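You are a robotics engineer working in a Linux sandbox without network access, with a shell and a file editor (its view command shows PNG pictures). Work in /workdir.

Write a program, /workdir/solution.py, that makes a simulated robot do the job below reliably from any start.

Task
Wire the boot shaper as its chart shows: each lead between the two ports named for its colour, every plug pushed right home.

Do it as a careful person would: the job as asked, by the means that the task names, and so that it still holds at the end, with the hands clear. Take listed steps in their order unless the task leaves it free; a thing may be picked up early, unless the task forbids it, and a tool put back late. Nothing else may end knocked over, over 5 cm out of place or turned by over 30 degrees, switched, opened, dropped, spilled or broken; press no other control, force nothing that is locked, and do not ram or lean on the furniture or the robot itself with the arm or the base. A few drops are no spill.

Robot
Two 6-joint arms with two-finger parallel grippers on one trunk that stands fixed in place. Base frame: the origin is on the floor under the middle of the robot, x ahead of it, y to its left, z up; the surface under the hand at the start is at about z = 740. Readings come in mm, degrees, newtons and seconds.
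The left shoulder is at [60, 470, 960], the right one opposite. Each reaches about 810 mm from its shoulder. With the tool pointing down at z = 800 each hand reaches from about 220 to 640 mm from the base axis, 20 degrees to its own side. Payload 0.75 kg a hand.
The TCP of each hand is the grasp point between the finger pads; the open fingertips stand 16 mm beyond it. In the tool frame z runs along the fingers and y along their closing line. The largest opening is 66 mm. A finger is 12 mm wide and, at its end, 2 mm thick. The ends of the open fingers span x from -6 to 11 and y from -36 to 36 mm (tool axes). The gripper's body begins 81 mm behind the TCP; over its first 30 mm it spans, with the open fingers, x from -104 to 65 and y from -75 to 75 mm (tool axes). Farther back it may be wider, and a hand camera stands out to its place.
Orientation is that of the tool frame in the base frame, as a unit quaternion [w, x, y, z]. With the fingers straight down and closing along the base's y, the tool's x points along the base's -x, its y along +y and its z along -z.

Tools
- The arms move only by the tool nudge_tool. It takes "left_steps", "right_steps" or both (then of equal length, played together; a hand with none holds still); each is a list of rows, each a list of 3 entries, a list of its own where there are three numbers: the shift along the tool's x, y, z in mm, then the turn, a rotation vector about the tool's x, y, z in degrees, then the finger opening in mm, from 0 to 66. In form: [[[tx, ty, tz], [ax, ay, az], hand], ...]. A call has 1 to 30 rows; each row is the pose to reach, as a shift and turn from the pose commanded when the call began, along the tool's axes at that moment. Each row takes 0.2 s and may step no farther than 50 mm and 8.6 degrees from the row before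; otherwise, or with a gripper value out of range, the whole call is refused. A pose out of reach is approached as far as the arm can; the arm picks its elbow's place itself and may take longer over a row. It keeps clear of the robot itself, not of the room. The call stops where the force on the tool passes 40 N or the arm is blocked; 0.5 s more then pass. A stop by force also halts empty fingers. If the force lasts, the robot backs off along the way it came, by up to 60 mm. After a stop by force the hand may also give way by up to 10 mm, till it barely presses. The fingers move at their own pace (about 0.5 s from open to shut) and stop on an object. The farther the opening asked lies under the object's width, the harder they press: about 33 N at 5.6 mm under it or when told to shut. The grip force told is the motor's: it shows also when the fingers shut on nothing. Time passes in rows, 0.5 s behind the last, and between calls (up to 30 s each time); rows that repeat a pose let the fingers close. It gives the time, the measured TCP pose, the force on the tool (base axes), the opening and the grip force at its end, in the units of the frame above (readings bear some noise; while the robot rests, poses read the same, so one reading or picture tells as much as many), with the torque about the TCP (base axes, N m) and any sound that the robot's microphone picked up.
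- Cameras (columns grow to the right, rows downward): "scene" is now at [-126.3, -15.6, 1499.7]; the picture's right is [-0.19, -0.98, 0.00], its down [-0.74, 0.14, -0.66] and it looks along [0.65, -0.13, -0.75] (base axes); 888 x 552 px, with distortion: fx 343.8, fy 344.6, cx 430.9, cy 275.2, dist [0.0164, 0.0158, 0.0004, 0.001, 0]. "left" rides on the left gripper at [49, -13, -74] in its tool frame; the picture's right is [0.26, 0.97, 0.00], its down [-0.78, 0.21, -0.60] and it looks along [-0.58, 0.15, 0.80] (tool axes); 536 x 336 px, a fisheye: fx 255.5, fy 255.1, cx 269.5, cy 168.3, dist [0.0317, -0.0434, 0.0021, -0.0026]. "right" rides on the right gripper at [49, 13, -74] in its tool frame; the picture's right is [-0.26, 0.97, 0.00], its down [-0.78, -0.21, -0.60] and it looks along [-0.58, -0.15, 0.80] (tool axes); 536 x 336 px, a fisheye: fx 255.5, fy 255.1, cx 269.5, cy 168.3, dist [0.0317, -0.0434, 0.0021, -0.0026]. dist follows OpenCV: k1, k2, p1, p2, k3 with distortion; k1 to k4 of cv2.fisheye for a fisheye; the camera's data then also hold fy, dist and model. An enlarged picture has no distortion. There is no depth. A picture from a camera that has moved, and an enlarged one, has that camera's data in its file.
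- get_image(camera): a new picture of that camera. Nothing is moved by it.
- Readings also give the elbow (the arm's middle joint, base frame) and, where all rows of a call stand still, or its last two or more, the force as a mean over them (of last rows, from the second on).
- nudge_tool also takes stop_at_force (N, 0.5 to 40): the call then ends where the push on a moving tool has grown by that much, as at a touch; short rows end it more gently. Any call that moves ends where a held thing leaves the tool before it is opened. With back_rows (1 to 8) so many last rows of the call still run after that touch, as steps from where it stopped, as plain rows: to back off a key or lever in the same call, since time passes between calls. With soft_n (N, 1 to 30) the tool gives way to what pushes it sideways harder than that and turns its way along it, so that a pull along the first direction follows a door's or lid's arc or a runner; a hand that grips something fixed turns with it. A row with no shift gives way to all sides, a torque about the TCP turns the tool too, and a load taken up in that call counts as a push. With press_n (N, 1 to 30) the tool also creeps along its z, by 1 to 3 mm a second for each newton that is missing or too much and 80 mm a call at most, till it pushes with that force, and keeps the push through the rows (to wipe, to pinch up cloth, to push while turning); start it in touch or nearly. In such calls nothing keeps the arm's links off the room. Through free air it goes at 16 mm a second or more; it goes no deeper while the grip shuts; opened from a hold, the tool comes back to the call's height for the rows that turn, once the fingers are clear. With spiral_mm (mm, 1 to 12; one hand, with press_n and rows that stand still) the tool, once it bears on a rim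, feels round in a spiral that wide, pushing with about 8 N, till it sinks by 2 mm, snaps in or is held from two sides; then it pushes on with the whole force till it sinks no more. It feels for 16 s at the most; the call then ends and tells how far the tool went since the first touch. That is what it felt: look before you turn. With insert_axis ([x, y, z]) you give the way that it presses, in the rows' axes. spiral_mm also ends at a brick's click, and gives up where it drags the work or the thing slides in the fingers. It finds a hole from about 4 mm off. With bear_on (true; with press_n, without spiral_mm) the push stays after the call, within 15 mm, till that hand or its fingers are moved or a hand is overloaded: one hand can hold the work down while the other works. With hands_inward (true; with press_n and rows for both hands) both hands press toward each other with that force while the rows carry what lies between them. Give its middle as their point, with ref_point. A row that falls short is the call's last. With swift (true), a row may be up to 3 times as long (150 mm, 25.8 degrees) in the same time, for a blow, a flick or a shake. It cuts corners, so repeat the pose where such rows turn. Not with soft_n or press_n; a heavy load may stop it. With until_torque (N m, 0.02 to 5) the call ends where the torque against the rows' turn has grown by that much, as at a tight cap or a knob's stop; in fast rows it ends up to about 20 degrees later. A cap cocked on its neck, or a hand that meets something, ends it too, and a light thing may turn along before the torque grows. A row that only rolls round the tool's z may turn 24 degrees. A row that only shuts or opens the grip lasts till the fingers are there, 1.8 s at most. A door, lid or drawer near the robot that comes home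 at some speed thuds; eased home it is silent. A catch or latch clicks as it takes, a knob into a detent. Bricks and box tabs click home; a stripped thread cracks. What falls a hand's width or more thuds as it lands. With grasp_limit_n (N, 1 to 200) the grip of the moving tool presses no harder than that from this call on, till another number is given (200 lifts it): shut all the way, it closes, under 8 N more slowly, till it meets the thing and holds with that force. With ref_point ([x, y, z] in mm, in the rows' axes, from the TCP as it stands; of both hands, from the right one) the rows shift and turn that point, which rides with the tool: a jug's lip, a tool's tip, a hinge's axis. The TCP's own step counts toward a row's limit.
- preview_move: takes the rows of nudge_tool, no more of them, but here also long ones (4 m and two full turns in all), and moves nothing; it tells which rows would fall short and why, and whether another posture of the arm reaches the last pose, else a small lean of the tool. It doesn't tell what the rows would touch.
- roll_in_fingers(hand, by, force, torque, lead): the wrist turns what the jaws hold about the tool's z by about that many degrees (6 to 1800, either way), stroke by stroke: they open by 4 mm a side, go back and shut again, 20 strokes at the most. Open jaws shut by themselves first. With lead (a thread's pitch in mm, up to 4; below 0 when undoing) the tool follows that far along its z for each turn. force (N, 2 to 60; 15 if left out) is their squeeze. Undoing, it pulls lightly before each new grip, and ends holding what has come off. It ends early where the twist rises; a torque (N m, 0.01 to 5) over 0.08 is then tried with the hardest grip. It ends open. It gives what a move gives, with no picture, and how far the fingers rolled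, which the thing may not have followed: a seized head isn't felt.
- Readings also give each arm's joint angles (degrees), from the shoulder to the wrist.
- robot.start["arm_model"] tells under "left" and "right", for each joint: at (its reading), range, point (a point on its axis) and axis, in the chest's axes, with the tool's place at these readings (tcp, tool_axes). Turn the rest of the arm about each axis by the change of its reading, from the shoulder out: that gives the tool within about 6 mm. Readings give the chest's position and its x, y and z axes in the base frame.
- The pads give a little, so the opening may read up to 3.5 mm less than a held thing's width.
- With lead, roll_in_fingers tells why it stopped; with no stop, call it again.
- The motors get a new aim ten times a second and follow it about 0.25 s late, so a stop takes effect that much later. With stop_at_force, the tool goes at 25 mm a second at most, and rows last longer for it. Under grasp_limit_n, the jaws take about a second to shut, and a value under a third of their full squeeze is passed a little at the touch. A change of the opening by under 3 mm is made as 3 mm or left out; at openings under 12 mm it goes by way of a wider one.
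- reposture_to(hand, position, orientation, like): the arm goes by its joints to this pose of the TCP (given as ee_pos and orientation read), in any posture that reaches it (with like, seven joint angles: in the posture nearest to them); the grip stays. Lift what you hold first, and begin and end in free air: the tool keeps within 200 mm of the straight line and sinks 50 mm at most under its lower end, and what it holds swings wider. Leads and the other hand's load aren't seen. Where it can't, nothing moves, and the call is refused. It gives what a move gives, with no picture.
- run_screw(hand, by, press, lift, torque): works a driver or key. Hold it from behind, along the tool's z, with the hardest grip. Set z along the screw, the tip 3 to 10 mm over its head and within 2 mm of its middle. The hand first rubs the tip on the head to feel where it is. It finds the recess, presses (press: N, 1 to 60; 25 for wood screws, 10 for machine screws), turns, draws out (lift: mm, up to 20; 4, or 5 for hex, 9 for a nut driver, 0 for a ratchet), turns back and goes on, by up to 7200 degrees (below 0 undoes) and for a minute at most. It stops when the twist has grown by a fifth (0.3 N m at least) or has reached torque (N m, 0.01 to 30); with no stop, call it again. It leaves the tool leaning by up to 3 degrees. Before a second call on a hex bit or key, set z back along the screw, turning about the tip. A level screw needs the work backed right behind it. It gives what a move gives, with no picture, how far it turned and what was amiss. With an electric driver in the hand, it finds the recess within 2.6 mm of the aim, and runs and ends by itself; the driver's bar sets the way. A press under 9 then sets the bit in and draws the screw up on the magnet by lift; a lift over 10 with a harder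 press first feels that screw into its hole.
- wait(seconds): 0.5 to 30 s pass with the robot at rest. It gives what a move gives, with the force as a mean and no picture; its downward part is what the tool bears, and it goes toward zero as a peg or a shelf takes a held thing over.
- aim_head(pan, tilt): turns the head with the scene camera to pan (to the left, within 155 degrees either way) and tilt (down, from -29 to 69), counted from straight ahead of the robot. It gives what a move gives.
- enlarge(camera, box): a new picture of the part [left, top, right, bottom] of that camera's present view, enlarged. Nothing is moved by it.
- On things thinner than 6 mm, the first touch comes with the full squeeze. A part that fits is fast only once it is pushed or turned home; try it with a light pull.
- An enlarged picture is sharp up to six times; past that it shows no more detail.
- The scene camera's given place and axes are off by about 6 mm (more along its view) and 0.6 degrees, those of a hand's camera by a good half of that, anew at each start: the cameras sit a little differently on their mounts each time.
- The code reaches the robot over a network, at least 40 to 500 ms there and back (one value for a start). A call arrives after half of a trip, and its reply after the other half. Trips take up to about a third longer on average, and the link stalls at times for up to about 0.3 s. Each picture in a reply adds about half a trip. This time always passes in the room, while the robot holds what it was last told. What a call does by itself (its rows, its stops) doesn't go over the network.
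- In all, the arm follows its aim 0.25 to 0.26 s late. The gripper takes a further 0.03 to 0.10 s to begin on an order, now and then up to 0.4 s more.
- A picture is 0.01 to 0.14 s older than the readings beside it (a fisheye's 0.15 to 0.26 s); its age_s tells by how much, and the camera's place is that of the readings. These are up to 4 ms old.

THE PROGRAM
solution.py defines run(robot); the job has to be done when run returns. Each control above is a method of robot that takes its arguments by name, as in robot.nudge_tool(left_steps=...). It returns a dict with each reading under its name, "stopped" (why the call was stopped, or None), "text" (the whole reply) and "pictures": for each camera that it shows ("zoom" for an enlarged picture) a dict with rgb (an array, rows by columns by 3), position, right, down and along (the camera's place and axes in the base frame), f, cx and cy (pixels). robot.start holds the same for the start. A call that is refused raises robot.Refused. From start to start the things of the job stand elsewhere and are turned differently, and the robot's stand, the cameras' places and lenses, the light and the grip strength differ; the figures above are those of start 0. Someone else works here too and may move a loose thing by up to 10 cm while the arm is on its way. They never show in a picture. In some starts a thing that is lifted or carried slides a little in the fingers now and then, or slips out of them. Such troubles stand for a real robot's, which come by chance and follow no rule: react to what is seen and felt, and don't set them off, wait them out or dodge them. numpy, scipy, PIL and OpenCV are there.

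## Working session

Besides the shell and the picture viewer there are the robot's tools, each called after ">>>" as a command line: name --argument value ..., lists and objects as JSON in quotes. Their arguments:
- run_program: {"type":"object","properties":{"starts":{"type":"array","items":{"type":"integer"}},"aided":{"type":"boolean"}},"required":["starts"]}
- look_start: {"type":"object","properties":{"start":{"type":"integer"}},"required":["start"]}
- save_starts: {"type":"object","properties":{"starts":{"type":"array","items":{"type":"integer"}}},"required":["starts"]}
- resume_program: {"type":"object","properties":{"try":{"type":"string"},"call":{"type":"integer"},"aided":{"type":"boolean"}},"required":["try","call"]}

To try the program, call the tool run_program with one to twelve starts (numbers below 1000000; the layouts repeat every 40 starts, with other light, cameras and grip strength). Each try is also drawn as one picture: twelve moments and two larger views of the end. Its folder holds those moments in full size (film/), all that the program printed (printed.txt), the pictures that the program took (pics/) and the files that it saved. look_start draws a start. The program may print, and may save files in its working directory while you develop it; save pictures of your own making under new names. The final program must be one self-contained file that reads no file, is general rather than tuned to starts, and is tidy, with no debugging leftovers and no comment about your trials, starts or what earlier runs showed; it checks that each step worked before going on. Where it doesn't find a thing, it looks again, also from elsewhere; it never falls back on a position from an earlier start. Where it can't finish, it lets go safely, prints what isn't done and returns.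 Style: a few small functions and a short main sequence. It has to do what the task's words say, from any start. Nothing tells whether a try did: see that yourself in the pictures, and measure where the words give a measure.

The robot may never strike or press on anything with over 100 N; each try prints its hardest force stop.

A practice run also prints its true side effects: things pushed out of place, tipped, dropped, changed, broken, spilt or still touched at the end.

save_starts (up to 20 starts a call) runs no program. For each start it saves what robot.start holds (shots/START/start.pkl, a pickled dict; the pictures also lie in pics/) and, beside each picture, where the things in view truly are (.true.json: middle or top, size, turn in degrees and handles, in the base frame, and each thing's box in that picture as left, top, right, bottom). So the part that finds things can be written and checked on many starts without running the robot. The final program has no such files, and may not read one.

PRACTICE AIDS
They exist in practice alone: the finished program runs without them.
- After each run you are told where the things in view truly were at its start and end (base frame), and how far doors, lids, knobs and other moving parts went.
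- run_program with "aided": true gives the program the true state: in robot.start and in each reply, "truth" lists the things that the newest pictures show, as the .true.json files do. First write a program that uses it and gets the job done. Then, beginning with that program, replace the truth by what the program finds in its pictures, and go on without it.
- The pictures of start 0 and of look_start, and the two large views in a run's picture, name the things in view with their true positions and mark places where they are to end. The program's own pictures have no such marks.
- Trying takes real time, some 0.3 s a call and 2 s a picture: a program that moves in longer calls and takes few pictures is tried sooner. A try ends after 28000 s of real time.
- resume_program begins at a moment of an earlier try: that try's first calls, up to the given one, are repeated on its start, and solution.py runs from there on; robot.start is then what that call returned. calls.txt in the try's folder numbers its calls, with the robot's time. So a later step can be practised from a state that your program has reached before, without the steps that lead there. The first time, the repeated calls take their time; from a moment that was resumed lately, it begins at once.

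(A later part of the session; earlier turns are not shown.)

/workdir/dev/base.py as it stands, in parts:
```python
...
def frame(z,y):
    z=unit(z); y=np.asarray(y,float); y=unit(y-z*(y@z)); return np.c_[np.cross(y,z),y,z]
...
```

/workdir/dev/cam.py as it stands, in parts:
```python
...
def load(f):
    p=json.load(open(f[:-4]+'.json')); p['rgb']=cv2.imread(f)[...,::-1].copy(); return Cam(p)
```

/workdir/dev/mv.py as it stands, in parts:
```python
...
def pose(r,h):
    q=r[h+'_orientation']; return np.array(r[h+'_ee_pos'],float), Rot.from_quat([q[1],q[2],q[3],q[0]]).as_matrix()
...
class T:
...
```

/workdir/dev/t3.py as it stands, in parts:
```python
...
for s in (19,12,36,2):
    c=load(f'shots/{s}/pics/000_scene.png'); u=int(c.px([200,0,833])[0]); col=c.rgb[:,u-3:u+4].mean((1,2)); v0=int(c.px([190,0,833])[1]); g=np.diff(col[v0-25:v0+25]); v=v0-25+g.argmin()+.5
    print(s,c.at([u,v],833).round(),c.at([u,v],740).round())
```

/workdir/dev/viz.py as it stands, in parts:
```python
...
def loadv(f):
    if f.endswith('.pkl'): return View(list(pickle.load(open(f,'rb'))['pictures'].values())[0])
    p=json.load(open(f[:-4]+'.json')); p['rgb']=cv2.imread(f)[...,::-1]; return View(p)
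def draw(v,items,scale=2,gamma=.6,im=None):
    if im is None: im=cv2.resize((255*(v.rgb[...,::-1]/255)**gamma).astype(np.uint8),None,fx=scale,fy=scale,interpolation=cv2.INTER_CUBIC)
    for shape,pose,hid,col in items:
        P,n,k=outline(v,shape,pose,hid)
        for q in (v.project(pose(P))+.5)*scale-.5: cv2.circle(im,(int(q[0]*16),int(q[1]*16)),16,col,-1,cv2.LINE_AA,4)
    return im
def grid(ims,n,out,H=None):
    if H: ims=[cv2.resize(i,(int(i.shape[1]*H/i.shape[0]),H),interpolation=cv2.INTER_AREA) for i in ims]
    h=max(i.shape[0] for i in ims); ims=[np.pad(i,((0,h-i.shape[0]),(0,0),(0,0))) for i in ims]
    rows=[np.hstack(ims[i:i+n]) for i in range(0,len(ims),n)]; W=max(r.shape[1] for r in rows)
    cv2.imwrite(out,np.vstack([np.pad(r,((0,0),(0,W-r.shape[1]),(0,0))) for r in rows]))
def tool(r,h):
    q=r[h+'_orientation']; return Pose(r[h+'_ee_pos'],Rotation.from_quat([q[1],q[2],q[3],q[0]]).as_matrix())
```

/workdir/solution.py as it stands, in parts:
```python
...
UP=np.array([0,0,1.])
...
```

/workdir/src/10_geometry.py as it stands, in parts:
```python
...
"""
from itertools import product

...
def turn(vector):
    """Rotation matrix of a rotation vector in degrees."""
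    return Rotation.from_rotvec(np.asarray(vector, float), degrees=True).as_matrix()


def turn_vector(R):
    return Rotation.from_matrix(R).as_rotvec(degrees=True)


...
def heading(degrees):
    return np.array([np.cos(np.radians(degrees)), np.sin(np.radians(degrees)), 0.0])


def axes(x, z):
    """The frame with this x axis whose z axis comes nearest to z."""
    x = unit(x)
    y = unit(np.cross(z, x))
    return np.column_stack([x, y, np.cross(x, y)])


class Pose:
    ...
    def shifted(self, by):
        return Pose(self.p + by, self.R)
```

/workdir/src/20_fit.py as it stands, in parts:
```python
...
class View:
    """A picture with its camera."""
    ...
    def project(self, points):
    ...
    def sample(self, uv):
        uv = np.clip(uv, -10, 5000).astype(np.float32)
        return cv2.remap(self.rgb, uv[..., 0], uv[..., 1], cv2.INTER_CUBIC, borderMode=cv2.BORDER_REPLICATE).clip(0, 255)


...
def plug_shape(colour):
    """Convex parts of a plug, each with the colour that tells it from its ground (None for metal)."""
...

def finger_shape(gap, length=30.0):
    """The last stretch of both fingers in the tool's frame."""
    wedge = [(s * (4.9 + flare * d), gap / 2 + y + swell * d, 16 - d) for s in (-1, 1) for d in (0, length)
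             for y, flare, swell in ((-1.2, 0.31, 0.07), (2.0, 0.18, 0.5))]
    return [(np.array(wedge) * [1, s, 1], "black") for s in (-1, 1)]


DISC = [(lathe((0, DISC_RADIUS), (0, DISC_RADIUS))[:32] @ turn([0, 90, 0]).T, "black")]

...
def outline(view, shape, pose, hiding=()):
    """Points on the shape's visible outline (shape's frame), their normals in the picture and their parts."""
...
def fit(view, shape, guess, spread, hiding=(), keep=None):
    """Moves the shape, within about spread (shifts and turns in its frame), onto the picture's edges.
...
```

View /workdir/tmp/a.png

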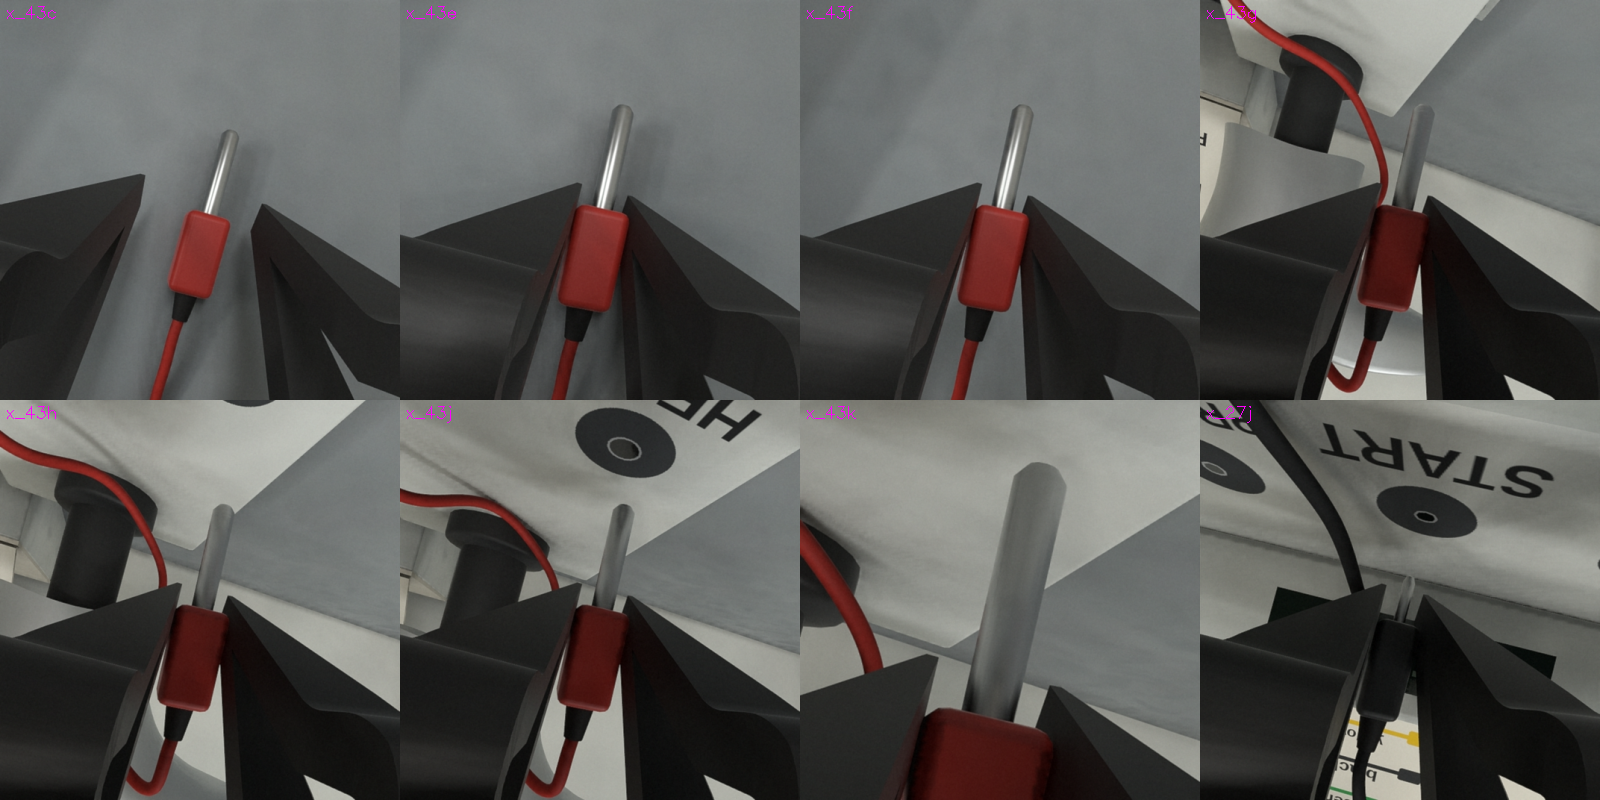

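```bash
cd /workdir; cat > dev/t7.py <<'E'
exec(open('dev/viz.py').read())
import time
st=pickle.load(open('shots/0/start.pkl','rb')); mount=tool(st,'left').inv@View(st['pictures']['left']).pose
v=View(st['pictures']['left']); T=tool(st,'left')
F,sh=fit(v,finger_shape(66),T,[3,3,3,.3,.3,.3],keep=lambda P:P[:,2]>-12); F=T.inv@F; print(F.p,turn_vector(F.R),sh)
ims=[]
th=np.radians(55)
# plug in tool frame: x axis = cos*z + sin*x ; up = -sin*z + cos*x
u=np.array([np.sin(th),0,np.cos(th)]); up=np.array([np.cos(th),0,-np.sin(th)])
for n,col,gap in(('43','red',13.8),('27','black',11)):
  for k in 'cdefghj':
    v=loadv(f'runs/006_start0/{n}{k}.pkl'); T=v.pose@mount.inv
    g=35 if k in 'cd' else gap
    Fi,s1=fit(v,finger_shape(g),T@F,[3,3,3,.3,.3,.3],keep=lambda P:P[:,2]>-12)
    hid=[Fi(p) for p,_ in finger_shape(g,45)] if k in 'cd' else []
    G=T@Pose(F.p+u*3-(up*30 if k=='c' else up*6),axes(u,up))
    t=time.time();P,s2=fit(v,plug_shape(col),G,[6,4,5,3,5,4],hid)
    L=T.inv@P
    print(n,k,'fing',(T.inv@Fi).p,s1,'plug',L.p,turn_vector(axes(u,up).T@L.R),s2,'tip',L([14+PIN[col],0,0]),'%.2f'%(time.time()-t))
    if k in 'cej': ims.append(draw(v,[(finger_shape(g),Fi,(),(0,255,0)),(plug_shape(col),P,hid,(255,255,0))],1))
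    if k in 'hj':
        port={'43':[536.5,235.5,781],'27':[535,-58.5,781]}[n]
        D,s3=fit(v,DISC,Pose(port),[8,8,8,4,4,.1]); print('   disc',D.p,D.R[:,2],s3,'tip',P([14+PIN[col],0,0]),P.R[:,0])
        if k=='j': draw(v,[(DISC,D,(),(0,0,255))],1,im=ims[-1])
grid(ims,3,'tmp/a.png')
E
rm -f tmp/a.png; python3 dev/t7.py
```

```text
[ 2.39 -1.49 -3.04] [ 0.07 -0.   -0.2 ] [0.94 1.  ]
43 c fing [ 4.02 -1.67 -7.45] [0.73 0.87] plug [-21.17   3.95  22.98] [-0.58 -1.09 -3.45] [1.   0.78 1.  ] tip [15.29  6.59 47.47] 0.10
43 d fing [ 2.98 -1.47 -4.89] [0.7 0.8] plug [-11.34   4.53   5.41] [-0.    1.1  -3.82] [1.   0.66 1.  ] tip [24.13  7.46 31.28] 0.11
43 e fing [ 2.93 -1.17 -4.27] [0.7  0.72] plug [-10.62  -0.59   5.76] [-0.05  1.46 -0.59] [0.82 0.88 1.  ] tip [24.76 -0.13 31.91] 0.11
43 f fing [ 3.51 -1.28 -5.66] [0.7  0.62] plug [-10.72  -0.6    5.85] [-0.57  1.14 -0.41] [0.87 0.94 1.  ] tip [24.81 -0.28 31.79] 0.10
43 g fing [ 3.11 -1.09 -4.72] [0.88 0.6 ] plug [-10.47  -0.75   5.57] [-1.4  -0.91 -0.57] [0.82 0.96 1.  ] tip [25.97 -0.32 30.23] 0.12
43 h fing [ 3.46 -1.26 -5.57] [0.52 0.6 ] plug [ 2.62 -3.29  4.21] [ 0.19  3.32 -5.05] [0.23 0.32 0.4 ] tip [37.    0.57 31.4 ] 0.10
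   disc [536.5 235.5 781. ] [0. 0. 1.] [0.] tip [539.52 235.7  809.81] [ 0.05  0.08 -1.  ]
43 j fing [ 3.53 -1.29 -5.73] [0.58 0.6 ] plug [-10.4   -0.74   5.5 ] [-1.05 -1.34 -0.49] [0.81 1.   1.  ] tip [26.22 -0.38 29.88] 0.11
   disc [532.12 227.62 790.39] [-0.02 -0.04  1.  ] [1.] tip [544.75 233.78 798.57] [-0.03 -0.01 -1.  ]
27 c fing [ 3.65 -1.5  -6.53] [0.68 0.88] plug [-10.97   2.33  21.36] [-1.84  1.03  4.33] [0.21 0.   0.6 ] tip [11.59  0.23 37.81] 0.11
27 d fing [ 1.86 -0.56 -1.82] [0.77 0.97] plug [-4.38  2.55  4.38] [-1.9   1.64  2.38] [0.17 0.15 0.42] tip [18.05  1.4  21.09] 0.11
27 e fing [ 3.7  -1.32 -5.95] [0.7  0.85] plug [ 4.68 -2.03 -1.29] [1.31 3.12 2.33] [0.35 0.   0.53] tip [26.7  -3.19 15.98] 0.13
27 f fing [ 4.11 -1.37 -6.9 ] [0.7  0.68] plug [ 3.   -1.89  1.61] [0.87 2.79 4.16] [0.33 0.   0.6 ] tip [25.07 -3.93 18.72] 0.11
27 g fing [ 4.19 -1.38 -7.15] [0.73 0.66] plug [ 1.56 -1.54  4.58] [1.32 5.92 4.41] [0.23 0.69 0.67] tip [22.67 -3.72 22.86] 0.11
27 h fing [ 2.44  0.14 -1.05] [0.38 0.52] plug [ 5.1  -1.99  1.21] [1.39 2.61 3.75] [0.28 0.04 0.64] tip [27.25 -3.83 18.24] 0.11
   disc [532.07 -58.75 791.85] [-0.04 -0.03  1.  ] [1.] tip [533.51 -62.34 810.82] [ 0.02 -0.08 -1.  ]
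27 j fing [ 3.91 -1.3  -6.38] [0.39 0.65] plug [ 4.02 -1.82  2.1 ] [1.96 4.08 3.62] [0.34 0.22 0.59] tip [25.73 -3.62 19.69] 0.09
   disc [530.65 -59.74 791.67] [-0.04 -0.03  1.  ] [1.] tip [535.52 -63.15 790.26] [ 0.05 -0.09 -0.99]
```

View /workdir/tmp/a.png

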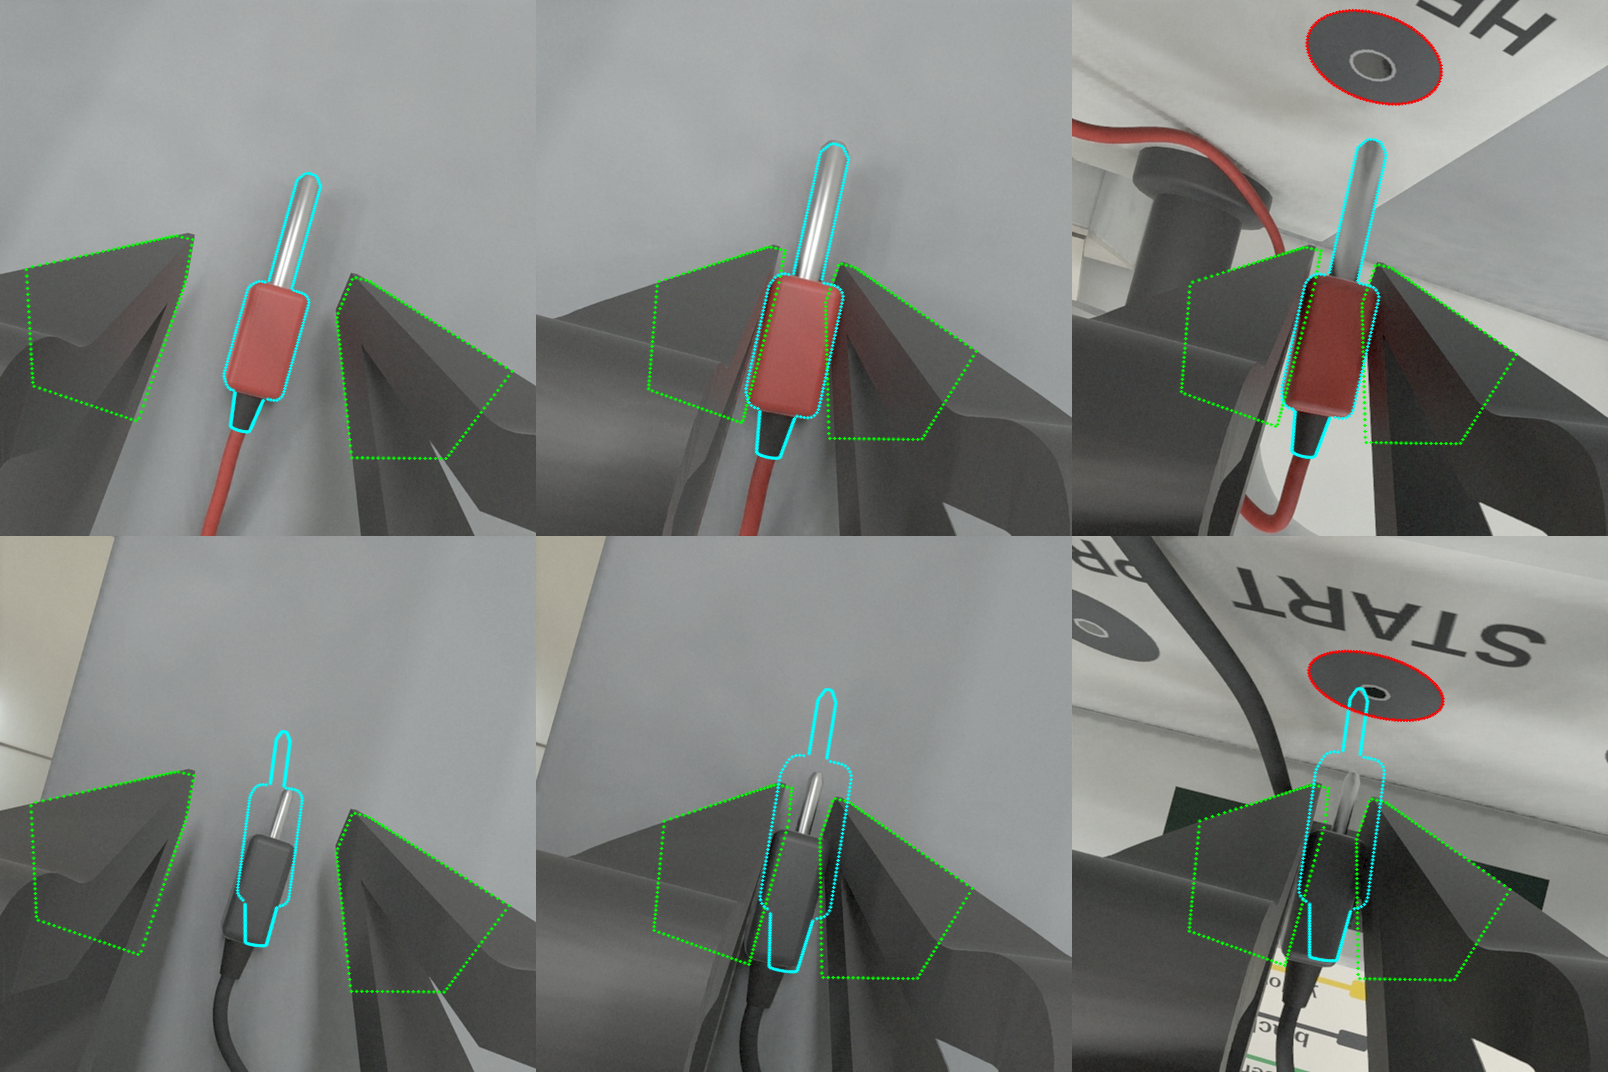

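```bash
cd /workdir; cat > dev/t8.py <<'E'
exec(open('dev/viz.py').read())
import sys
ims=[]
for s in map(int,sys.argv[1:]):
    v=loadv(f'shots/{s}/pics/000_scene.png')
    X,Y=np.meshgrid(np.arange(680,150,-1.6),np.arange(640,-620,-1.6),indexing='ij')
    im=v.sample(v.project(np.dstack([X,Y,np.full(X.shape,747)])))
    im=(255*(im[...,::-1]/255)**.8).astype(np.uint8).copy(); cv2.putText(im,str(s),(5,20),0,.7,(255,0,255),2); ims.append(im)
grid(ims,2,'tmp/a.png')
E
rm -f tmp/a.png; python3 dev/t8.py 1 3 7 12 19 22 29 36; python3 -c "
import pickle
r=pickle.load(open('runs/006_start0/43j.pkl','rb')); p=r['pictures']['zoom']; print({k:v for k,v in p.items() if k!='rgb'}); print(r.keys())"
```

```text
{'position': array([448.5, 212.9, 840.3]), 'right': array([-0.227 ,  0.9472, -0.2266]), 'down': array([-0.0599,  0.2187,  0.9739]), 'along': array([0.9721, 0.2346, 0.0071]), 'f': 463.2, 'cx': 266.5, 'cy': 339.9, 'age_s': 0.23}
dict_keys(['stopped', 'text', '1.81 times; it has an f, cx and cy of its own', 'truth', 'pictures'])
```

View /workdir/tmp/a.png

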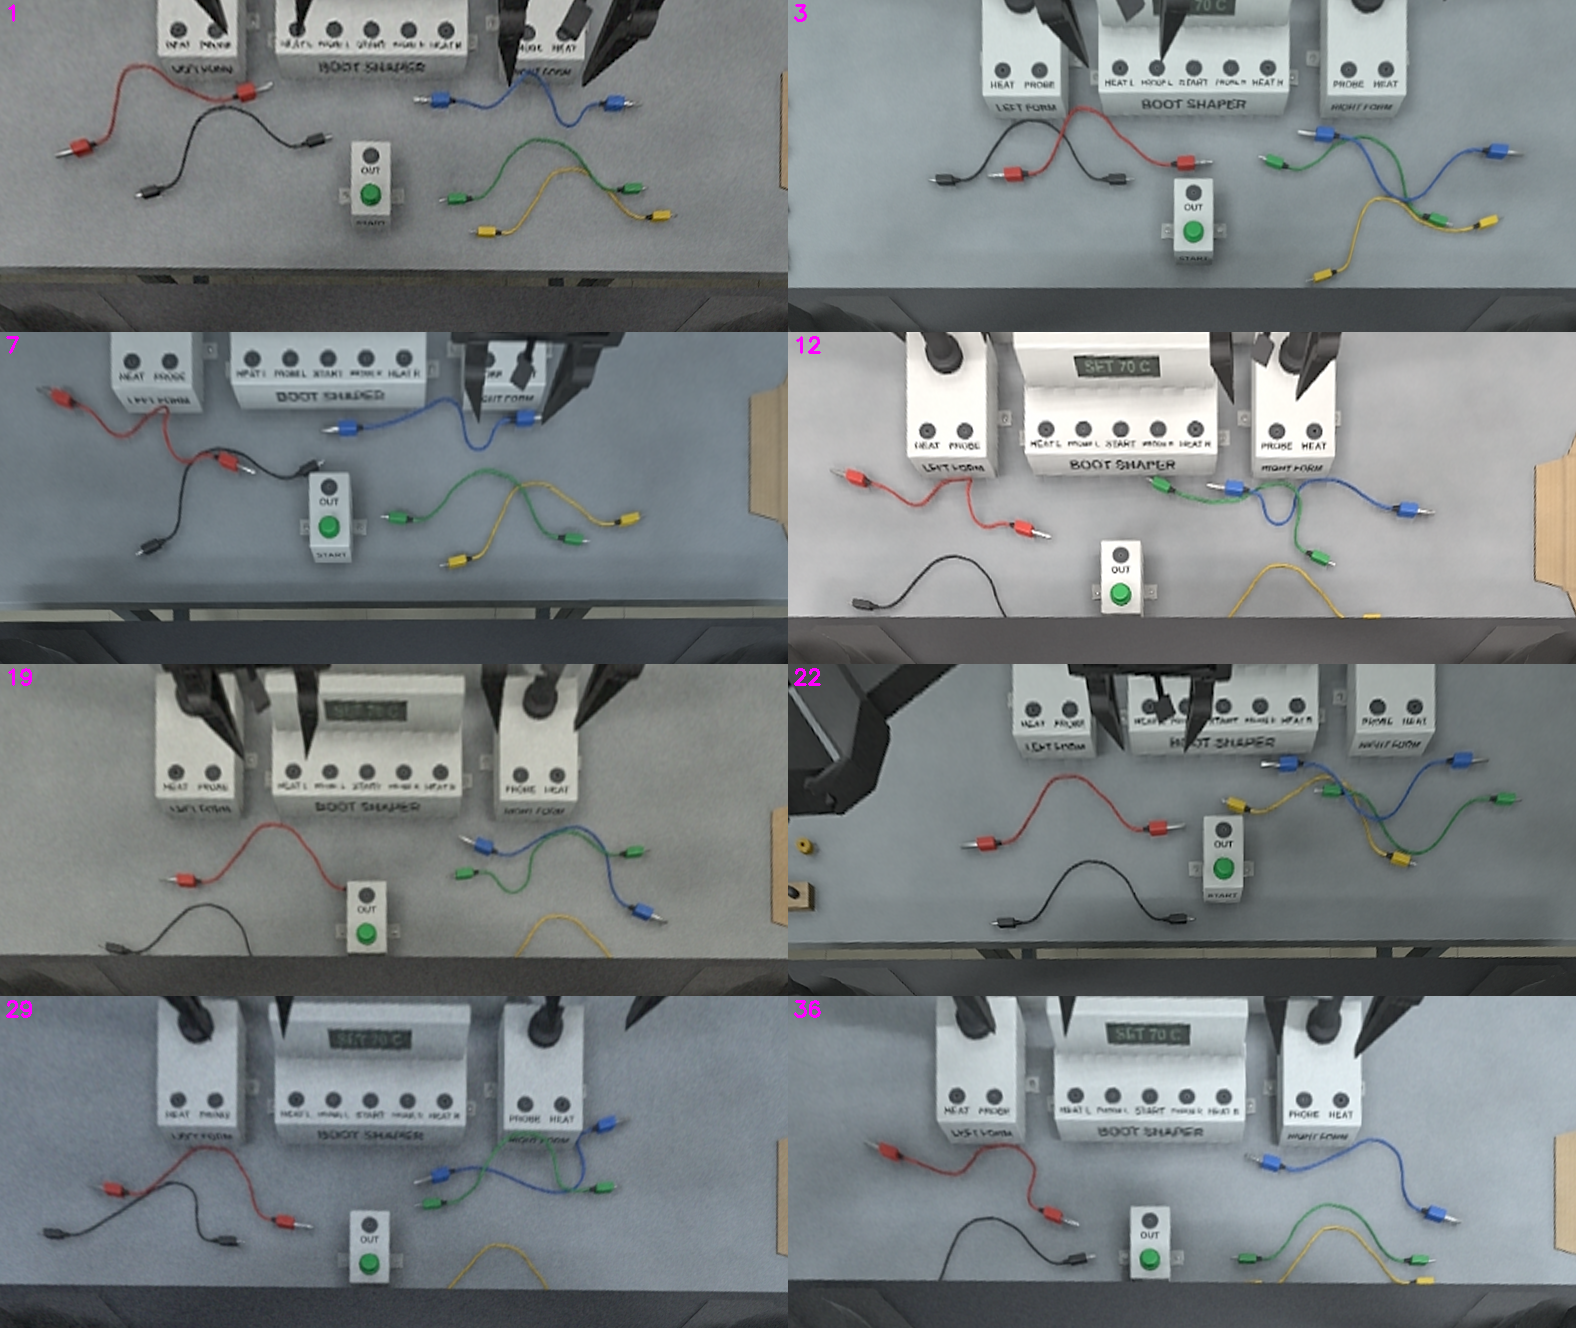

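```bash
cd /workdir; python3 - <<'E'
s=open('src/20_fit.py').read()
old=s[s.index('def finger_shape'):s.index('DISC = [')]
new='''def finger_shape(gap, length=30.0):
    """The last stretch of both fingers in the tool's frame."""
    wedge = [(3.2 + s * (5.1 + flare * d), gap / 2 + y + swell * d, 16 - d) for s in (-1, 1) for d in (0, length)
             for y, flare, swell in ((0.0, 0.31, 0.07), (3.3, 0.18, 0.5))]
    return [(np.array(wedge) * [1, s, 1], "black") for s in (-1, 1)]


'''
open('src/20_fit.py','w').write(s.replace(old,new))
E
cat > dev/t9.py <<'E'
exec(open('dev/viz.py').read())
O=[];S=[]
for s in range(40):
    st=pickle.load(open(f'shots/{s}/start.pkl','rb'))
    for h in HANDS:
        v=View(st['pictures'][h]); T=tool(st,h)
        r=[fit(v,finger_shape(66),T@Pose(d),[3,3,3,.3,.3,.3],keep=lambda P:P[:,2]>-12) for d in [(0,0,0),(4,0,3),(-4,0,-3),(0,4,0),(0,-4,0)]]
        p,sh=max(r,key=lambda x:x[1].sum()); O.append((T.inv@p).p); S.append(sh)
O=np.array(O); print(np.mean(S,0),np.sort(np.min(S,1))[:10],O[::2].mean(0),O[1::2].mean(0),O.std(0),O[0],np.abs(O).max(0))
E
python3 dev/t9.py
```

```text
[0.99 0.99] [0.3  0.92 0.93 0.95 0.95 0.96 0.97 0.97 0.98 0.98] [ 0.32 -0.75 -1.27] [ 0.08  0.41 -1.16] [2.89 2.37 3.56] [-2.5  -1.04  0.12] [ 7.05  7.61 10.76]
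```

```bash
cd /workdir; cat > src/40_arm.py <<'E'


# ---------------------------------------------------------------- the arms

SHOULDERS = {"left": np.array([60.0, 470.0, 960.0]), "right": np.array([60.0, -470.0, 960.0])}
UPPER_ARM, FOREARM, HAND_LENGTH = np.array([59.55, 0.0, 300.0]), 300.0, 199.8
JOINT_RANGES = np.array([(-170, 170), (-95, 66), (25, 160), (-168, 168), (14, 118), (-168, 168)])
JOINT_PLAY = np.array([0.12, 1.1, 0.28, 0.1, 0.2, 0.1])


def about(axis, degrees):
    c, s, R = np.cos(np.radians(degrees)), np.sin(np.radians(degrees)), np.eye(3)
    i, j = (axis + 1) % 3, (axis + 2) % 3
    R[i, i], R[i, j], R[j, i], R[j, j] = c, -s, s, c
    return R


def forward(hand, q):
    upper = about(2, q[0]) @ about(1, q[1])
    fore = upper @ about(1, q[2] - 90)
    R = fore @ about(0, q[3]) @ about(1, q[4]) @ about(0, q[5]) @ about(1, 90)
    return Pose(SHOULDERS[hand] + upper @ UPPER_ARM + FOREARM * fore[:, 0] + HAND_LENGTH * R[:, 2], R)


def inverse(hand, pose):
    """Joint angles for a tool pose, elbow up and wrist bent one way; None out of reach."""
    x, y, z = pose.p - HAND_LENGTH * pose.R[:, 2] - SHOULDERS[hand]
    out, upper = np.hypot(x, y), np.linalg.norm(UPPER_ARM)
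    span = np.hypot(out, z)
    cosine = (upper ** 2 + span ** 2 - FOREARM ** 2) / (2 * upper * span)
    if abs(cosine) > 1:
        return None
    lean = np.arctan2(out, z) - np.arccos(cosine)
    waist, shoulder, fore = np.degrees([np.arctan2(y, x), lean - np.arctan2(UPPER_ARM[0], UPPER_ARM[2]),
                                        np.arctan2(out - upper * np.sin(lean), z - upper * np.cos(lean))])
    M = (about(2, waist) @ about(1, fore - 90)).T @ pose.R @ about(1, -90)
    wrist = np.degrees([np.arctan2(M[1, 0], -M[2, 0]), np.arccos(np.clip(M[0, 0], -1, 1)), np.arctan2(M[0, 1], M[0, 2])])
    return np.r_[waist, shoulder, fore - shoulder, wrist]


def between(a, b, t):
    return Pose(a.p + t * (b.p - a.p), a.R @ turn(t * turn_vector(a.R.T @ b.R)))


class Arm:
    """One arm. Each joint trails its command through friction, so moves lead it by the lag last seen."""

    def __init__(self, robot, hand):
        self.robot, self.hand = robot, hand
        self.read(robot.start)
        self.aim, self.opening = self.joints, self.gap
        self.lag = np.array([-JOINT_PLAY, JOINT_PLAY])

    def read(self, reply):
        w, x, y, z = reply[self.hand + "_orientation"]
        self.pose = Pose(reply[self.hand + "_ee_pos"], Rotation.from_quat([x, y, z, w]).as_matrix())
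        self.joints = inverse(self.hand, self.pose)
        self.gap = reply[self.hand + "_finger_gap"]
        self.force = np.array(reply[self.hand + "_contact_force"])
        self.reply = reply

    def command(self, aims, step=40.0, **options):
        """Plays joint commands in rows of at most step mm. False if a call was stopped."""
        rows, last = [], self.aim
        for aim in aims:
            a, b = forward(self.hand, last), forward(self.hand, aim)
            count = int(max(np.linalg.norm(b.p - a.p) / step, np.linalg.norm(turn_vector(a.R.T @ b.R)) / 7.5)) + 1
            rows += list(np.linspace(last, aim, count + 1)[1:])
            last = aim
        for first in range(0, len(rows), 30):
            origin = forward(self.hand, self.aim).inv
            poses = [origin @ forward(self.hand, q) for q in rows[first:first + 30]]
            steps = [[pose.p.tolist(), turn_vector(pose.R).tolist(), float(self.opening)] for pose in poses]
            self.read(self.robot.nudge_tool(**{self.hand + "_steps": steps}, **options))
            if self.reply["stopped"]:
                self.aim = self.joints
                return False
            self.aim = rows[first:first + 30][-1]
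        return True

    def follow(self, route, step=40.0, learn=True, **options):
        """Moves through these joint angles."""
        aims, last, lead = [], self.joints, self.aim - self.joints
        for q in route:
            way = np.sign(q - last) * (np.abs(q - last) > 0.06)
            lead = np.select([way < 0, way > 0], self.lag, lead)
            aims.append(q + lead)
            last, before = q, last
        if not self.command(aims, step, **options):
            return False
        if learn:
            for side, sign in enumerate((-1, 1)):
                seen = np.clip(self.aim - self.joints, sign * JOINT_PLAY - 0.8, sign * JOINT_PLAY + 0.8)
                self.lag[side] += 0.7 * (way == sign) * (seen - self.lag[side])
        return True

    def glide(self, goal, step=20.0, **options):
        """Moves the tool straight to goal."""
        count = int(np.linalg.norm(goal.p - self.pose.p) / step) + 1
        route = [inverse(self.hand, between(self.pose, goal, t)) for t in np.linspace(0, 1, count + 1)[1:]]
        return all(q is not None for q in route) and self.follow(route, **options)

    def grip(self, opening):
        self.opening = opening
        return self.command([self.aim] * 3)

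    def look(self, box=None):
        reply = self.robot.enlarge(camera=self.hand, box=box) if box else self.robot.get_image(camera=self.hand)
        return View(reply["pictures"]["zoom" if box else self.hand])
E
cat > dev/x_common.py <<'E'

import pickle
np.set_printoptions(precision=2,suppress=True,linewidth=200)
def show(a,tag,goal=None):
    extra=[l for l in a.reply['text'].split('\n') if not l.startswith(('t:','left','right','chest','head'))]
    print(tag,a.reply['t'],'at',a.pose.p,'err',None if goal is None else (a.pose.p-goal.p,turn_vector(a.pose.R@goal.R.T)),'lag',a.aim-a.joints,'F',a.force,'gap',a.gap,extra or '',a.reply['stopped'] or '')
def save(v,name,items=()):
    pickle.dump(v.__dict__|{'pose':(v.pose.p,v.pose.R)},open(name+'.vw','wb'))
    im=(255*(v.rgb[...,::-1]/255)**.7).astype(np.uint8).copy()
    for shape,pose,col in items:
        for q in v.project(pose(outline(v,shape,pose)[0]))[::2]: cv2.circle(im,(int(q[0]*16),int(q[1]*16)),12,col,-1,cv2.LINE_AA,4)
    cv2.imwrite('x_'+name+'.png',im)
def truth(a,name):
    return [(x['centre'],x['yaw'],x.get('tilt'),x['foot_top_z']) for x in a.robot.get_image(camera=a.hand)['truth'] if x['name']==name]
def held(th):
    th=np.radians(th); return axes([np.sin(th),0,np.cos(th)],[np.cos(th),0,-np.sin(th)])
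def wide(v,shape,G,spread,hid=()):
    return max((fit(v,shape,G@Pose((dx,dy,0)),spread,hid) for dx in(-12,0,12) for dy in(-8,0,8)),key=lambda r:r[1].sum())
BOX=[160,0,400,260]
E
cat > dev/x1.py <<'E'
def pick(a,col,c,u,F):
    H=Pose(F,held(55)); H=H@Pose((5,0,-8))    # plug in tool
    P=Pose(c,axes(u,UP))
    for k,hgt in enumerate((45,20)):
        g=(P@H.inv).shifted(UP*hgt); a.opening=36; a.follow([inverse(a.hand,g)]); show(a,'above',g)
        v=a.look(BOX); P,sh=wide(v,plug_shape(col),P,[5,4,4,2,3,5]); print('plug',P.p,P.R[:,0],sh); save(v,f'{col}_p{k}',[(plug_shape(col),P,(255,255,0))])
    P=Pose(P.p,axes(P.R[:,0]*[1,1,0],UP))
    g=P@H.inv; a.glide(g.shifted(UP*8)); show(a,'near',g.shifted(UP*8)); a.glide(g,step=4); show(a,'down',g)
    a.grip(0); show(a,'grip',g); a.glide(g.shifted(UP*70)); show(a,'up',g.shifted(UP*70))
    v=a.look(BOX); P,sh=fit(v,plug_shape(col),a.pose@H,[3,1,3,2,3,2]); H2=a.pose.inv@P; print('held',(H.inv@H2).p,turn_vector(H.R.T@H2.R),sh); save(v,f'{col}_h',[(plug_shape(col),P,(255,255,0))])
    return H2
def run(robot):
    a=Arm(robot,'left')
    g=Pose((300,400,950),axes([-1,0,0],-UP)); a.follow([inverse('left',g)]); show(a,'park',g)
    v=a.look([100,0,460,226]); F,sh=fit(v,finger_shape(66),a.pose,[3,3,3,.3,.3,.3],keep=lambda P:P[:,2]>-12); save(v,'fing',[(finger_shape(66),F,(0,255,0))]); F=(a.pose.inv@F).p; print(F,sh)
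    for col,c,u,port,az in [('red',[389,343,747],[-.25,.97,0],[536.5,235.5,781],5),('black',[258,271,746],[0,1,0],[535,-58.5,781],-15)]:
        H=pick(a,col,c,u,F); L=14+PIN[col]
        D=Pose(port)
        def goal(h): return Pose(D(UP*(h+L)),axes(-D.R[:,2],-heading(az)))@H.inv
        a.follow([inverse('left',goal(70).shifted([-50,0,0]))]); a.glide(goal(25)); show(a,'hover',goal(25))
        for k,h in enumerate((10,4,4)):
            v=a.look(BOX); D,sh=max((fit(v,DISC,D.shifted(d),[6,6,6,3,3,.1]) for d in [(0,0,0)]+([(0,0,10),(0,10,0),(0,-10,0),(0,0,-10)] if k==0 else [])),key=lambda r:r[1].sum())
            P,s2=fit(v,plug_shape(col),a.pose@H,[1,1,1,1,1,1]); print('disc',D.p,D.R[:,2],sh,'plug',((a.pose@H).inv@P).p,s2,'tip-disc',D.inv(P([L,0,0])))
            save(v,f'{col}_d{k}',[(plug_shape(col),P,(255,255,0)),(DISC,D,(0,0,255))])
            a.glide(goal(h),step=5); show(a,'servo',goal(h))
        for k,h in enumerate(np.arange(1,-PIN[col]-12,-3.)):
            before=a.pose.p
            q=inverse('left',goal(h)); ok=a.command([q+np.where(q>inverse('left',goal(h+3)),a.lag[1],a.lag[0])]); show(a,'push %d'%h,goal(h))
            if k%2==1:
                v=a.look(BOX); D2,sh=fit(v,DISC,D,[2,2,2,2,2,.1],[(a.pose@H)(p) for p,_ in plug_shape(col)]); P,s2=fit(v,plug_shape(col),a.pose@H,[1,1,1,1,1,1]); print('   disc',D2.p,D2.R[:,2],sh,'plug',((a.pose@H).inv@P).p,s2,'tip-disc',D2.inv(P([L,0,0])),'face',D2.inv(P([14,0,0])))
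                save(v,f'{col}_i{k:02}',[(plug_shape(col),P,(255,255,0)),(DISC,D2,(0,0,255))])
            if not ok: break
        print(truth(a,col+' plug'))
        a.follow([a.joints],learn=False); a.command([a.joints]); show(a,'relax')
        a.grip(30); show(a,'open'); v=a.look(BOX); save(v,f'{col}_o')
        a.glide(a.pose.shifted(-a.pose.R[:,2]*50)); v=a.look(BOX); save(v,f'{col}_r');print(truth(a,col+' plug'))
        a.glide(a.pose.shifted([-50,0,60]))
E
cat > mk.sh <<'E'
#!/bin/bash
# experiment build: library + helpers + experiment
cat src/[1-8]*.py dev/x_common.py "$@" > solution.py
E
chmod +x mk.sh; ./mk.sh dev/x1.py; python3 -c "import solution"
```

```text
(no output)
```

>>> run_program --starts '[0]' --aided true

```text
start 0: the program crashed; ended at 19 s after 12 calls; force stops 0; side effects: red lead a is still touched; picture: runs/007_start0/film.png
truly, at the start (base frame, mm): red lead middle [444.0, 217.0, 743.0]; red plug middle [387.0, 353.0, 747.0], turned -83.0 degrees; red plug middle [464.0, 67.0, 747.0], turned -72.0 degrees; green lead middle [460.0, -212.0, 744.0]; green plug middle [462.0, -58.0, 746.0], turned 117.0 degrees; green plug middle [376.0, -324.0, 746.0], turned 0.0 degrees; black lead middle [305.0, 131.0, 743.0]; black plug middle [258.0, 273.0, 746.0], turned -17.0 degrees; black plug middle [251.0, -7.0, 746.0], turned -166.0 degrees; yellow lead middle [329.0, -356.0, 743.0]; yellow plug middle [244.0, -239.0, 746.0], turned 1.0 degrees; yellow plug middle [326.0, -506.0, 746.0], turned -146.0 degrees; blue lead middle [455.0, -315.0, 743.0]; blue plug middle [379.0, -193.0, 747.0], turned -38.0 degrees; blue plug middle [485.0, -470.0, 747.0], turned -82.0 degrees
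truly, at the end (base frame, mm): red lead middle [441.0, 219.0, 768.0]; red plug middle [387.0, 354.0, 814.0], turned 131.0 degrees; red plug middle [464.0, 67.0, 747.0], turned -32.0 degrees; green lead middle [460.0, -212.0, 744.0]; green plug middle [462.0, -58.0, 746.0], turned 117.0 degrees; green plug middle [376.0, -324.0, 746.0], turned 0.0 degrees; black lead middle [305.0, 131.0, 743.0]; black plug middle [258.0, 273.0, 746.0], turned -17.0 degrees; black plug middle [251.0, -7.0, 746.0], turned -166.0 degrees; yellow lead middle [329.0, -356.0, 743.0]; yellow plug middle [244.0, -239.0, 746.0], turned 1.0 degrees; yellow plug middle [326.0, -506.0, 746.0], turned -146.0 degrees; blue lead middle [455.0, -315.0, 743.0]; blue plug middle [379.0, -193.0, 747.0], turned -38.0 degrees; blue plug middle [485.0, -470.0, 747.0], turned -82.0 degrees; thumb nut middle [347.0, 619.0, 747.0], turned -90.0 degrees
park 2.6 at [302.3 399.9 954.1] err (array([ 2.3, -0.1,  4.1]), array([-0.8 , -0.57, -0.11])) lag [-0.49 -0.69  0.75  0.77 -0.31 -0.88] F [11.4 -4.4  1.7] gap 66.0  
[-1.13 -0.17  0.69] [0.98 1.  ]
above 6.7 at [390.1 338.8 800.7] err (array([-0.18,  0.09, -0.51]), array([-0.2 ,  0.02,  0.82])) lag [-0.35  1.   -0.12  1.03  0.11 -0.16] F [-11.    7.9   2.9] gap 36.0  
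plug [395.38 338.74 746.35] [-0.2   0.98 -0.  ] [1.   0.76 1.  ]
above 9.6 at [395.3 334.4 774.2] err (array([-0.96,  0.04, -1.36]), array([ 0.  ,  0.45, -0.4 ])) lag [-0.23  0.86 -0.23  0.87 -0.22 -0.56] F [-10.1   7.2   4.5] gap 36.0  
plug [395.67 337.58 747.06] [-0.19  0.98  0.  ] [1.  0.9 1. ]
near 12.3 at [393.7 331.3 763.7] err (array([-3.01, -1.93, -0.57]), array([-0.13,  0.2 , -0.01])) lag [ 0.04  1.   -0.52  0.26 -0.14 -0.13] F [-10.6   6.2   5.2] gap 36.0  
down 13.8 at [396.4 331.5 756.4] err (array([-0.31, -1.73,  0.13]), array([ 0.04,  0.  , -0.42])) lag [ 0.24  0.95 -0.37  0.76 -0.21 -0.5 ] F [-13.1   8.5   8.5] gap 35.8  
grip 15.6 at [397.7 331.7 756.3] err (array([ 0.99, -1.53,  0.03]), array([ 0.06, -0.15, -0.47])) lag [ 0.17  0.87 -0.21  0.6  -0.17 -0.48] F [-7.8  4.3  6. ] gap 14.0  
up 17.3 at [396.3 333.8 821.8] err (array([-0.41,  0.57, -4.47]), array([0.01, 0.6 , 0.37])) lag [-0.06 -1.57 -0.12  0.53  0.18 -0.27] F [-3.1  1.7 -8.1] gap 14.0  
held [ 1.3  -0.63  0.42] [-1.74  0.17 -1.47] [0.93 0.95 1.  ]
Traceback (most recent call last):
  File "solution.py", line 384, in run
    a.follow([inverse('left',goal(70).shifted([-50,0,0]))]); a.glide(goal(25)); show(a,'hover',goal(25))
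    ~~~~~~~~^^^^^^^^^^^^^^^^^^^^^^^^^^^^^^^^^^^^^^^^^^^^^^^
  File "solution.py", line 325, in follow
    if not self.command(aims, step, **options):
           ~~~~~~~~~~~~^^^^^^^^^^^^^^^^^^^^^^^
  File "solution.py", line 310, in command
    self.read(self.robot.nudge_tool(**{self.hand + "_steps": steps}, **options))
              ~~~~~~~~~~~~~~~~~~~~~^^^^^^^^^^^^^^^^^^^^^^^^^^^^^^^^^^^^^^^^^^^^
Refused: row 1 steps farther than a row can; nothing moved
```

```bash
cd /workdir; python3 - <<'E'
s=open('src/40_arm.py').read()
old=s[s.index('        rows, last = [], self.aim\n'):s.index('        for first in range(0, len(rows), 30):')]
new='''        rows = [row for a, b in zip([self.aim, *aims], aims) for row in rows_between(self.hand, a, b, step)]
        rows += rows[-1:] * 2
'''
s=s.replace(old,new)
s=s.replace('class Arm:','''def rows_between(hand, a, b, step):
    """Joint angles from a to b, so close that the tool goes at most step mm and 8 degrees each time."""
    for count in range(1, 400):
        rows = np.linspace(a, b, count + 1)
        poses = (forward(hand, q) for q in rows)
        if all(np.linalg.norm(n.p - m.p) < step and np.trace(m.R.T @ n.R) > 2.981 for m, n in pairwise(poses)):
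            break
    return list(rows[1:])


class Arm:''').replace("self.command([self.aim] * 3)","self.command([self.aim])")
open('src/40_arm.py','w').write(s)
s=open('src/10_geometry.py').read().replace('import product','import pairwise, product'); open('src/10_geometry.py','w').write(s)
E
python3 --version; ./mk.sh dev/x1.py; python3 -c "import solution"
```

```text
Python 3.13.15
```

>>> run_program --starts '[0]' --aided true

```text
start 0: the program ran to its end; ended at 138 s after 89 calls; force stops 0; side effects: none; picture: runs/008_start0/film.png
truly, at the start (base frame, mm): red lead middle [444.0, 217.0, 743.0]; red plug middle [387.0, 353.0, 747.0], turned -83.0 degrees; red plug middle [464.0, 67.0, 747.0], turned -72.0 degrees; green lead middle [460.0, -212.0, 744.0]; green plug middle [462.0, -58.0, 746.0], turned 117.0 degrees; green plug middle [376.0, -324.0, 746.0], turned 0.0 degrees; black lead middle [305.0, 131.0, 743.0]; black plug middle [258.0, 273.0, 746.0], turned -17.0 degrees; black plug middle [251.0, -7.0, 746.0], turned -166.0 degrees; yellow lead middle [329.0, -356.0, 743.0]; yellow plug middle [244.0, -239.0, 746.0], turned 1.0 degrees; yellow plug middle [326.0, -506.0, 746.0], turned -146.0 degrees; blue lead middle [455.0, -315.0, 743.0]; blue plug middle [379.0, -193.0, 747.0], turned -38.0 degrees; blue plug middle [485.0, -470.0, 747.0], turned -82.0 degrees
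truly, at the end (base frame, mm): red lead middle [525.0, 160.0, 824.0]; red plug middle [529.0, 239.0, 810.0], turned -25.0 degrees; red plug middle [474.0, 66.0, 750.0], turned -157.0 degrees; green lead middle [460.0, -212.0, 744.0]; green plug middle [462.0, -58.0, 746.0], turned 117.0 degrees; green plug middle [376.0, -324.0, 746.0], turned 0.0 degrees; black lead middle [448.0, -98.0, 767.0]; black plug middle [539.0, -52.0, 799.0], turned -56.0 degrees; black plug middle [335.0, -12.0, 748.0], turned 0.0 degrees; yellow lead middle [329.0, -356.0, 743.0]; yellow plug middle [244.0, -239.0, 746.0], turned 1.0 degrees; yellow plug middle [326.0, -506.0, 746.0], turned -146.0 degrees; blue lead middle [455.0, -315.0, 743.0]; blue plug middle [379.0, -193.0, 747.0], turned -38.0 degrees; blue plug middle [485.0, -470.0, 747.0], turned -82.0 degrees
6] F [-11.1  16.6   5.2] gap 11.2  
push -2 112.0 at [520.4 -60.9 824.6] err (array([ 0.36, -1.9 ,  3.29]), array([-0.3 , -0.27, -0.21])) lag [ 0.16  0.46  0.18  0.45 -0.37 -0.61] F [-7.  10.3  5.4] gap 11.2  
   disc [531.29 -60.29 792.5 ] [-0.04 -0.03  1.  ] [1.] plug [ 1.37  1.63 -1.1 ] [0.8  0.97 0.8 ] tip-disc [ 1.51 -3.57 -0.25] face [ 1.45 -3.44 13.75]
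push -5 114.4 at [520.8 -61.1 824.6] err (array([ 0.64, -2.19,  6.29]), array([-0.28, -0.53, -0.32])) lag [ 0.17  0.73  0.09  0.26 -0.4  -0.69] F [-11.9  19.    6.6] gap 11.2  
push -8 115.9 at [521.4 -61.7 824.6] err (array([ 1.12, -2.88,  9.29]), array([-0.67, -0.74, -0.37])) lag [ 0.15  1.03 -0.09  0.03 -0.15 -0.37] F [-7.9  9.6  7.8] gap 11.2  
   disc [531.43 -60.4  792.42] [-0.04 -0.03  1.  ] [1.] plug [ 1.56  1.72 -1.27] [0.81 0.98 0.83] tip-disc [ 2.78 -4.56 -0.26] face [ 2.6  -4.38 13.74]
push -11 118.3 at [521.7 -62.  824.5] err (array([ 1.29, -3.27, 12.18]), array([-0.64, -0.89, -0.48])) lag [ 0.17  1.29 -0.1   0.05 -0.22 -0.62] F [-13.7  19.2   9.7] gap 11.2  
push -14 119.9 at [522.  -62.7 824.3] err (array([ 1.47, -4.06, 14.98]), array([-0.87, -1.12, -0.59])) lag [ 0.18  1.55 -0.24 -0.19 -0.06 -0.43] F [-11.5  16.8  10.9] gap 11.2  
   disc [531.12 -60.45 792.37] [-0.04 -0.03  1.  ] [1.] plug [ 1.53  1.67 -1.18] [0.73 0.94 0.83] tip-disc [ 3.83 -5.6  -0.39] face [ 3.55 -5.37 13.6 ]
push -17 122.2 at [522.5 -63.2 824.2] err (array([ 1.85, -4.65, 17.87]), array([-0.89, -1.27, -0.6 ])) lag [ 0.21  1.69 -0.02 -0.09 -0.25 -0.71] F [-13.8  19.2  13.4] gap 11.2  
push -20 123.7 at [523.4 -63.8 824. ] err (array([ 2.63, -5.34, 20.67]), array([-1.09, -1.61, -0.55])) lag [ 0.22  1.78  0.15 -0.4  -0.31 -0.5 ] F [-6.2  7.3 11.2] gap 11.2  
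   disc [531.03 -60.31 792.21] [-0.04 -0.03  1.  ] [0.99] plug [ 1.53  1.57 -0.89] [0.8  0.91 0.88] tip-disc [ 5.29 -6.8  -0.44] face [ 4.92 -6.5  13.55]
push -23 126.2 at [523.8 -64.6 823.7] err (array([ 2.91, -6.23, 23.37]), array([-1.21, -1.75, -0.61])) lag [ 0.24  1.91  0.32 -0.33 -0.36 -0.68] F [-15.4  18.8  15.2] gap 11.2  
[([536.0, -57.0, 811.0], -14.0, 3, [784.0, 837.0]), ([332.0, -13.0, 753.0], -178.0, 72, [739.0, 767.0])]
relax 129.9 at [524.2 -65.  824.6] err None lag [ 0.01 -0.04  0.24  0.16 -0.16 -0.13] F [-13.4  21.4   4.1] gap 11.2  
open 131.6 at [524.2 -65.3 824.8] err None lag [-0.02 -0.03  0.31  0.41 -0.09 -0.31] F [-7.5 12.   2.5] gap 30.2  
[([539.0, -52.0, 799.0], -56.0, 60, [778.0, 820.0]), ([335.0, -12.0, 748.0], 0.0, 96, [739.0, 757.0])]
```

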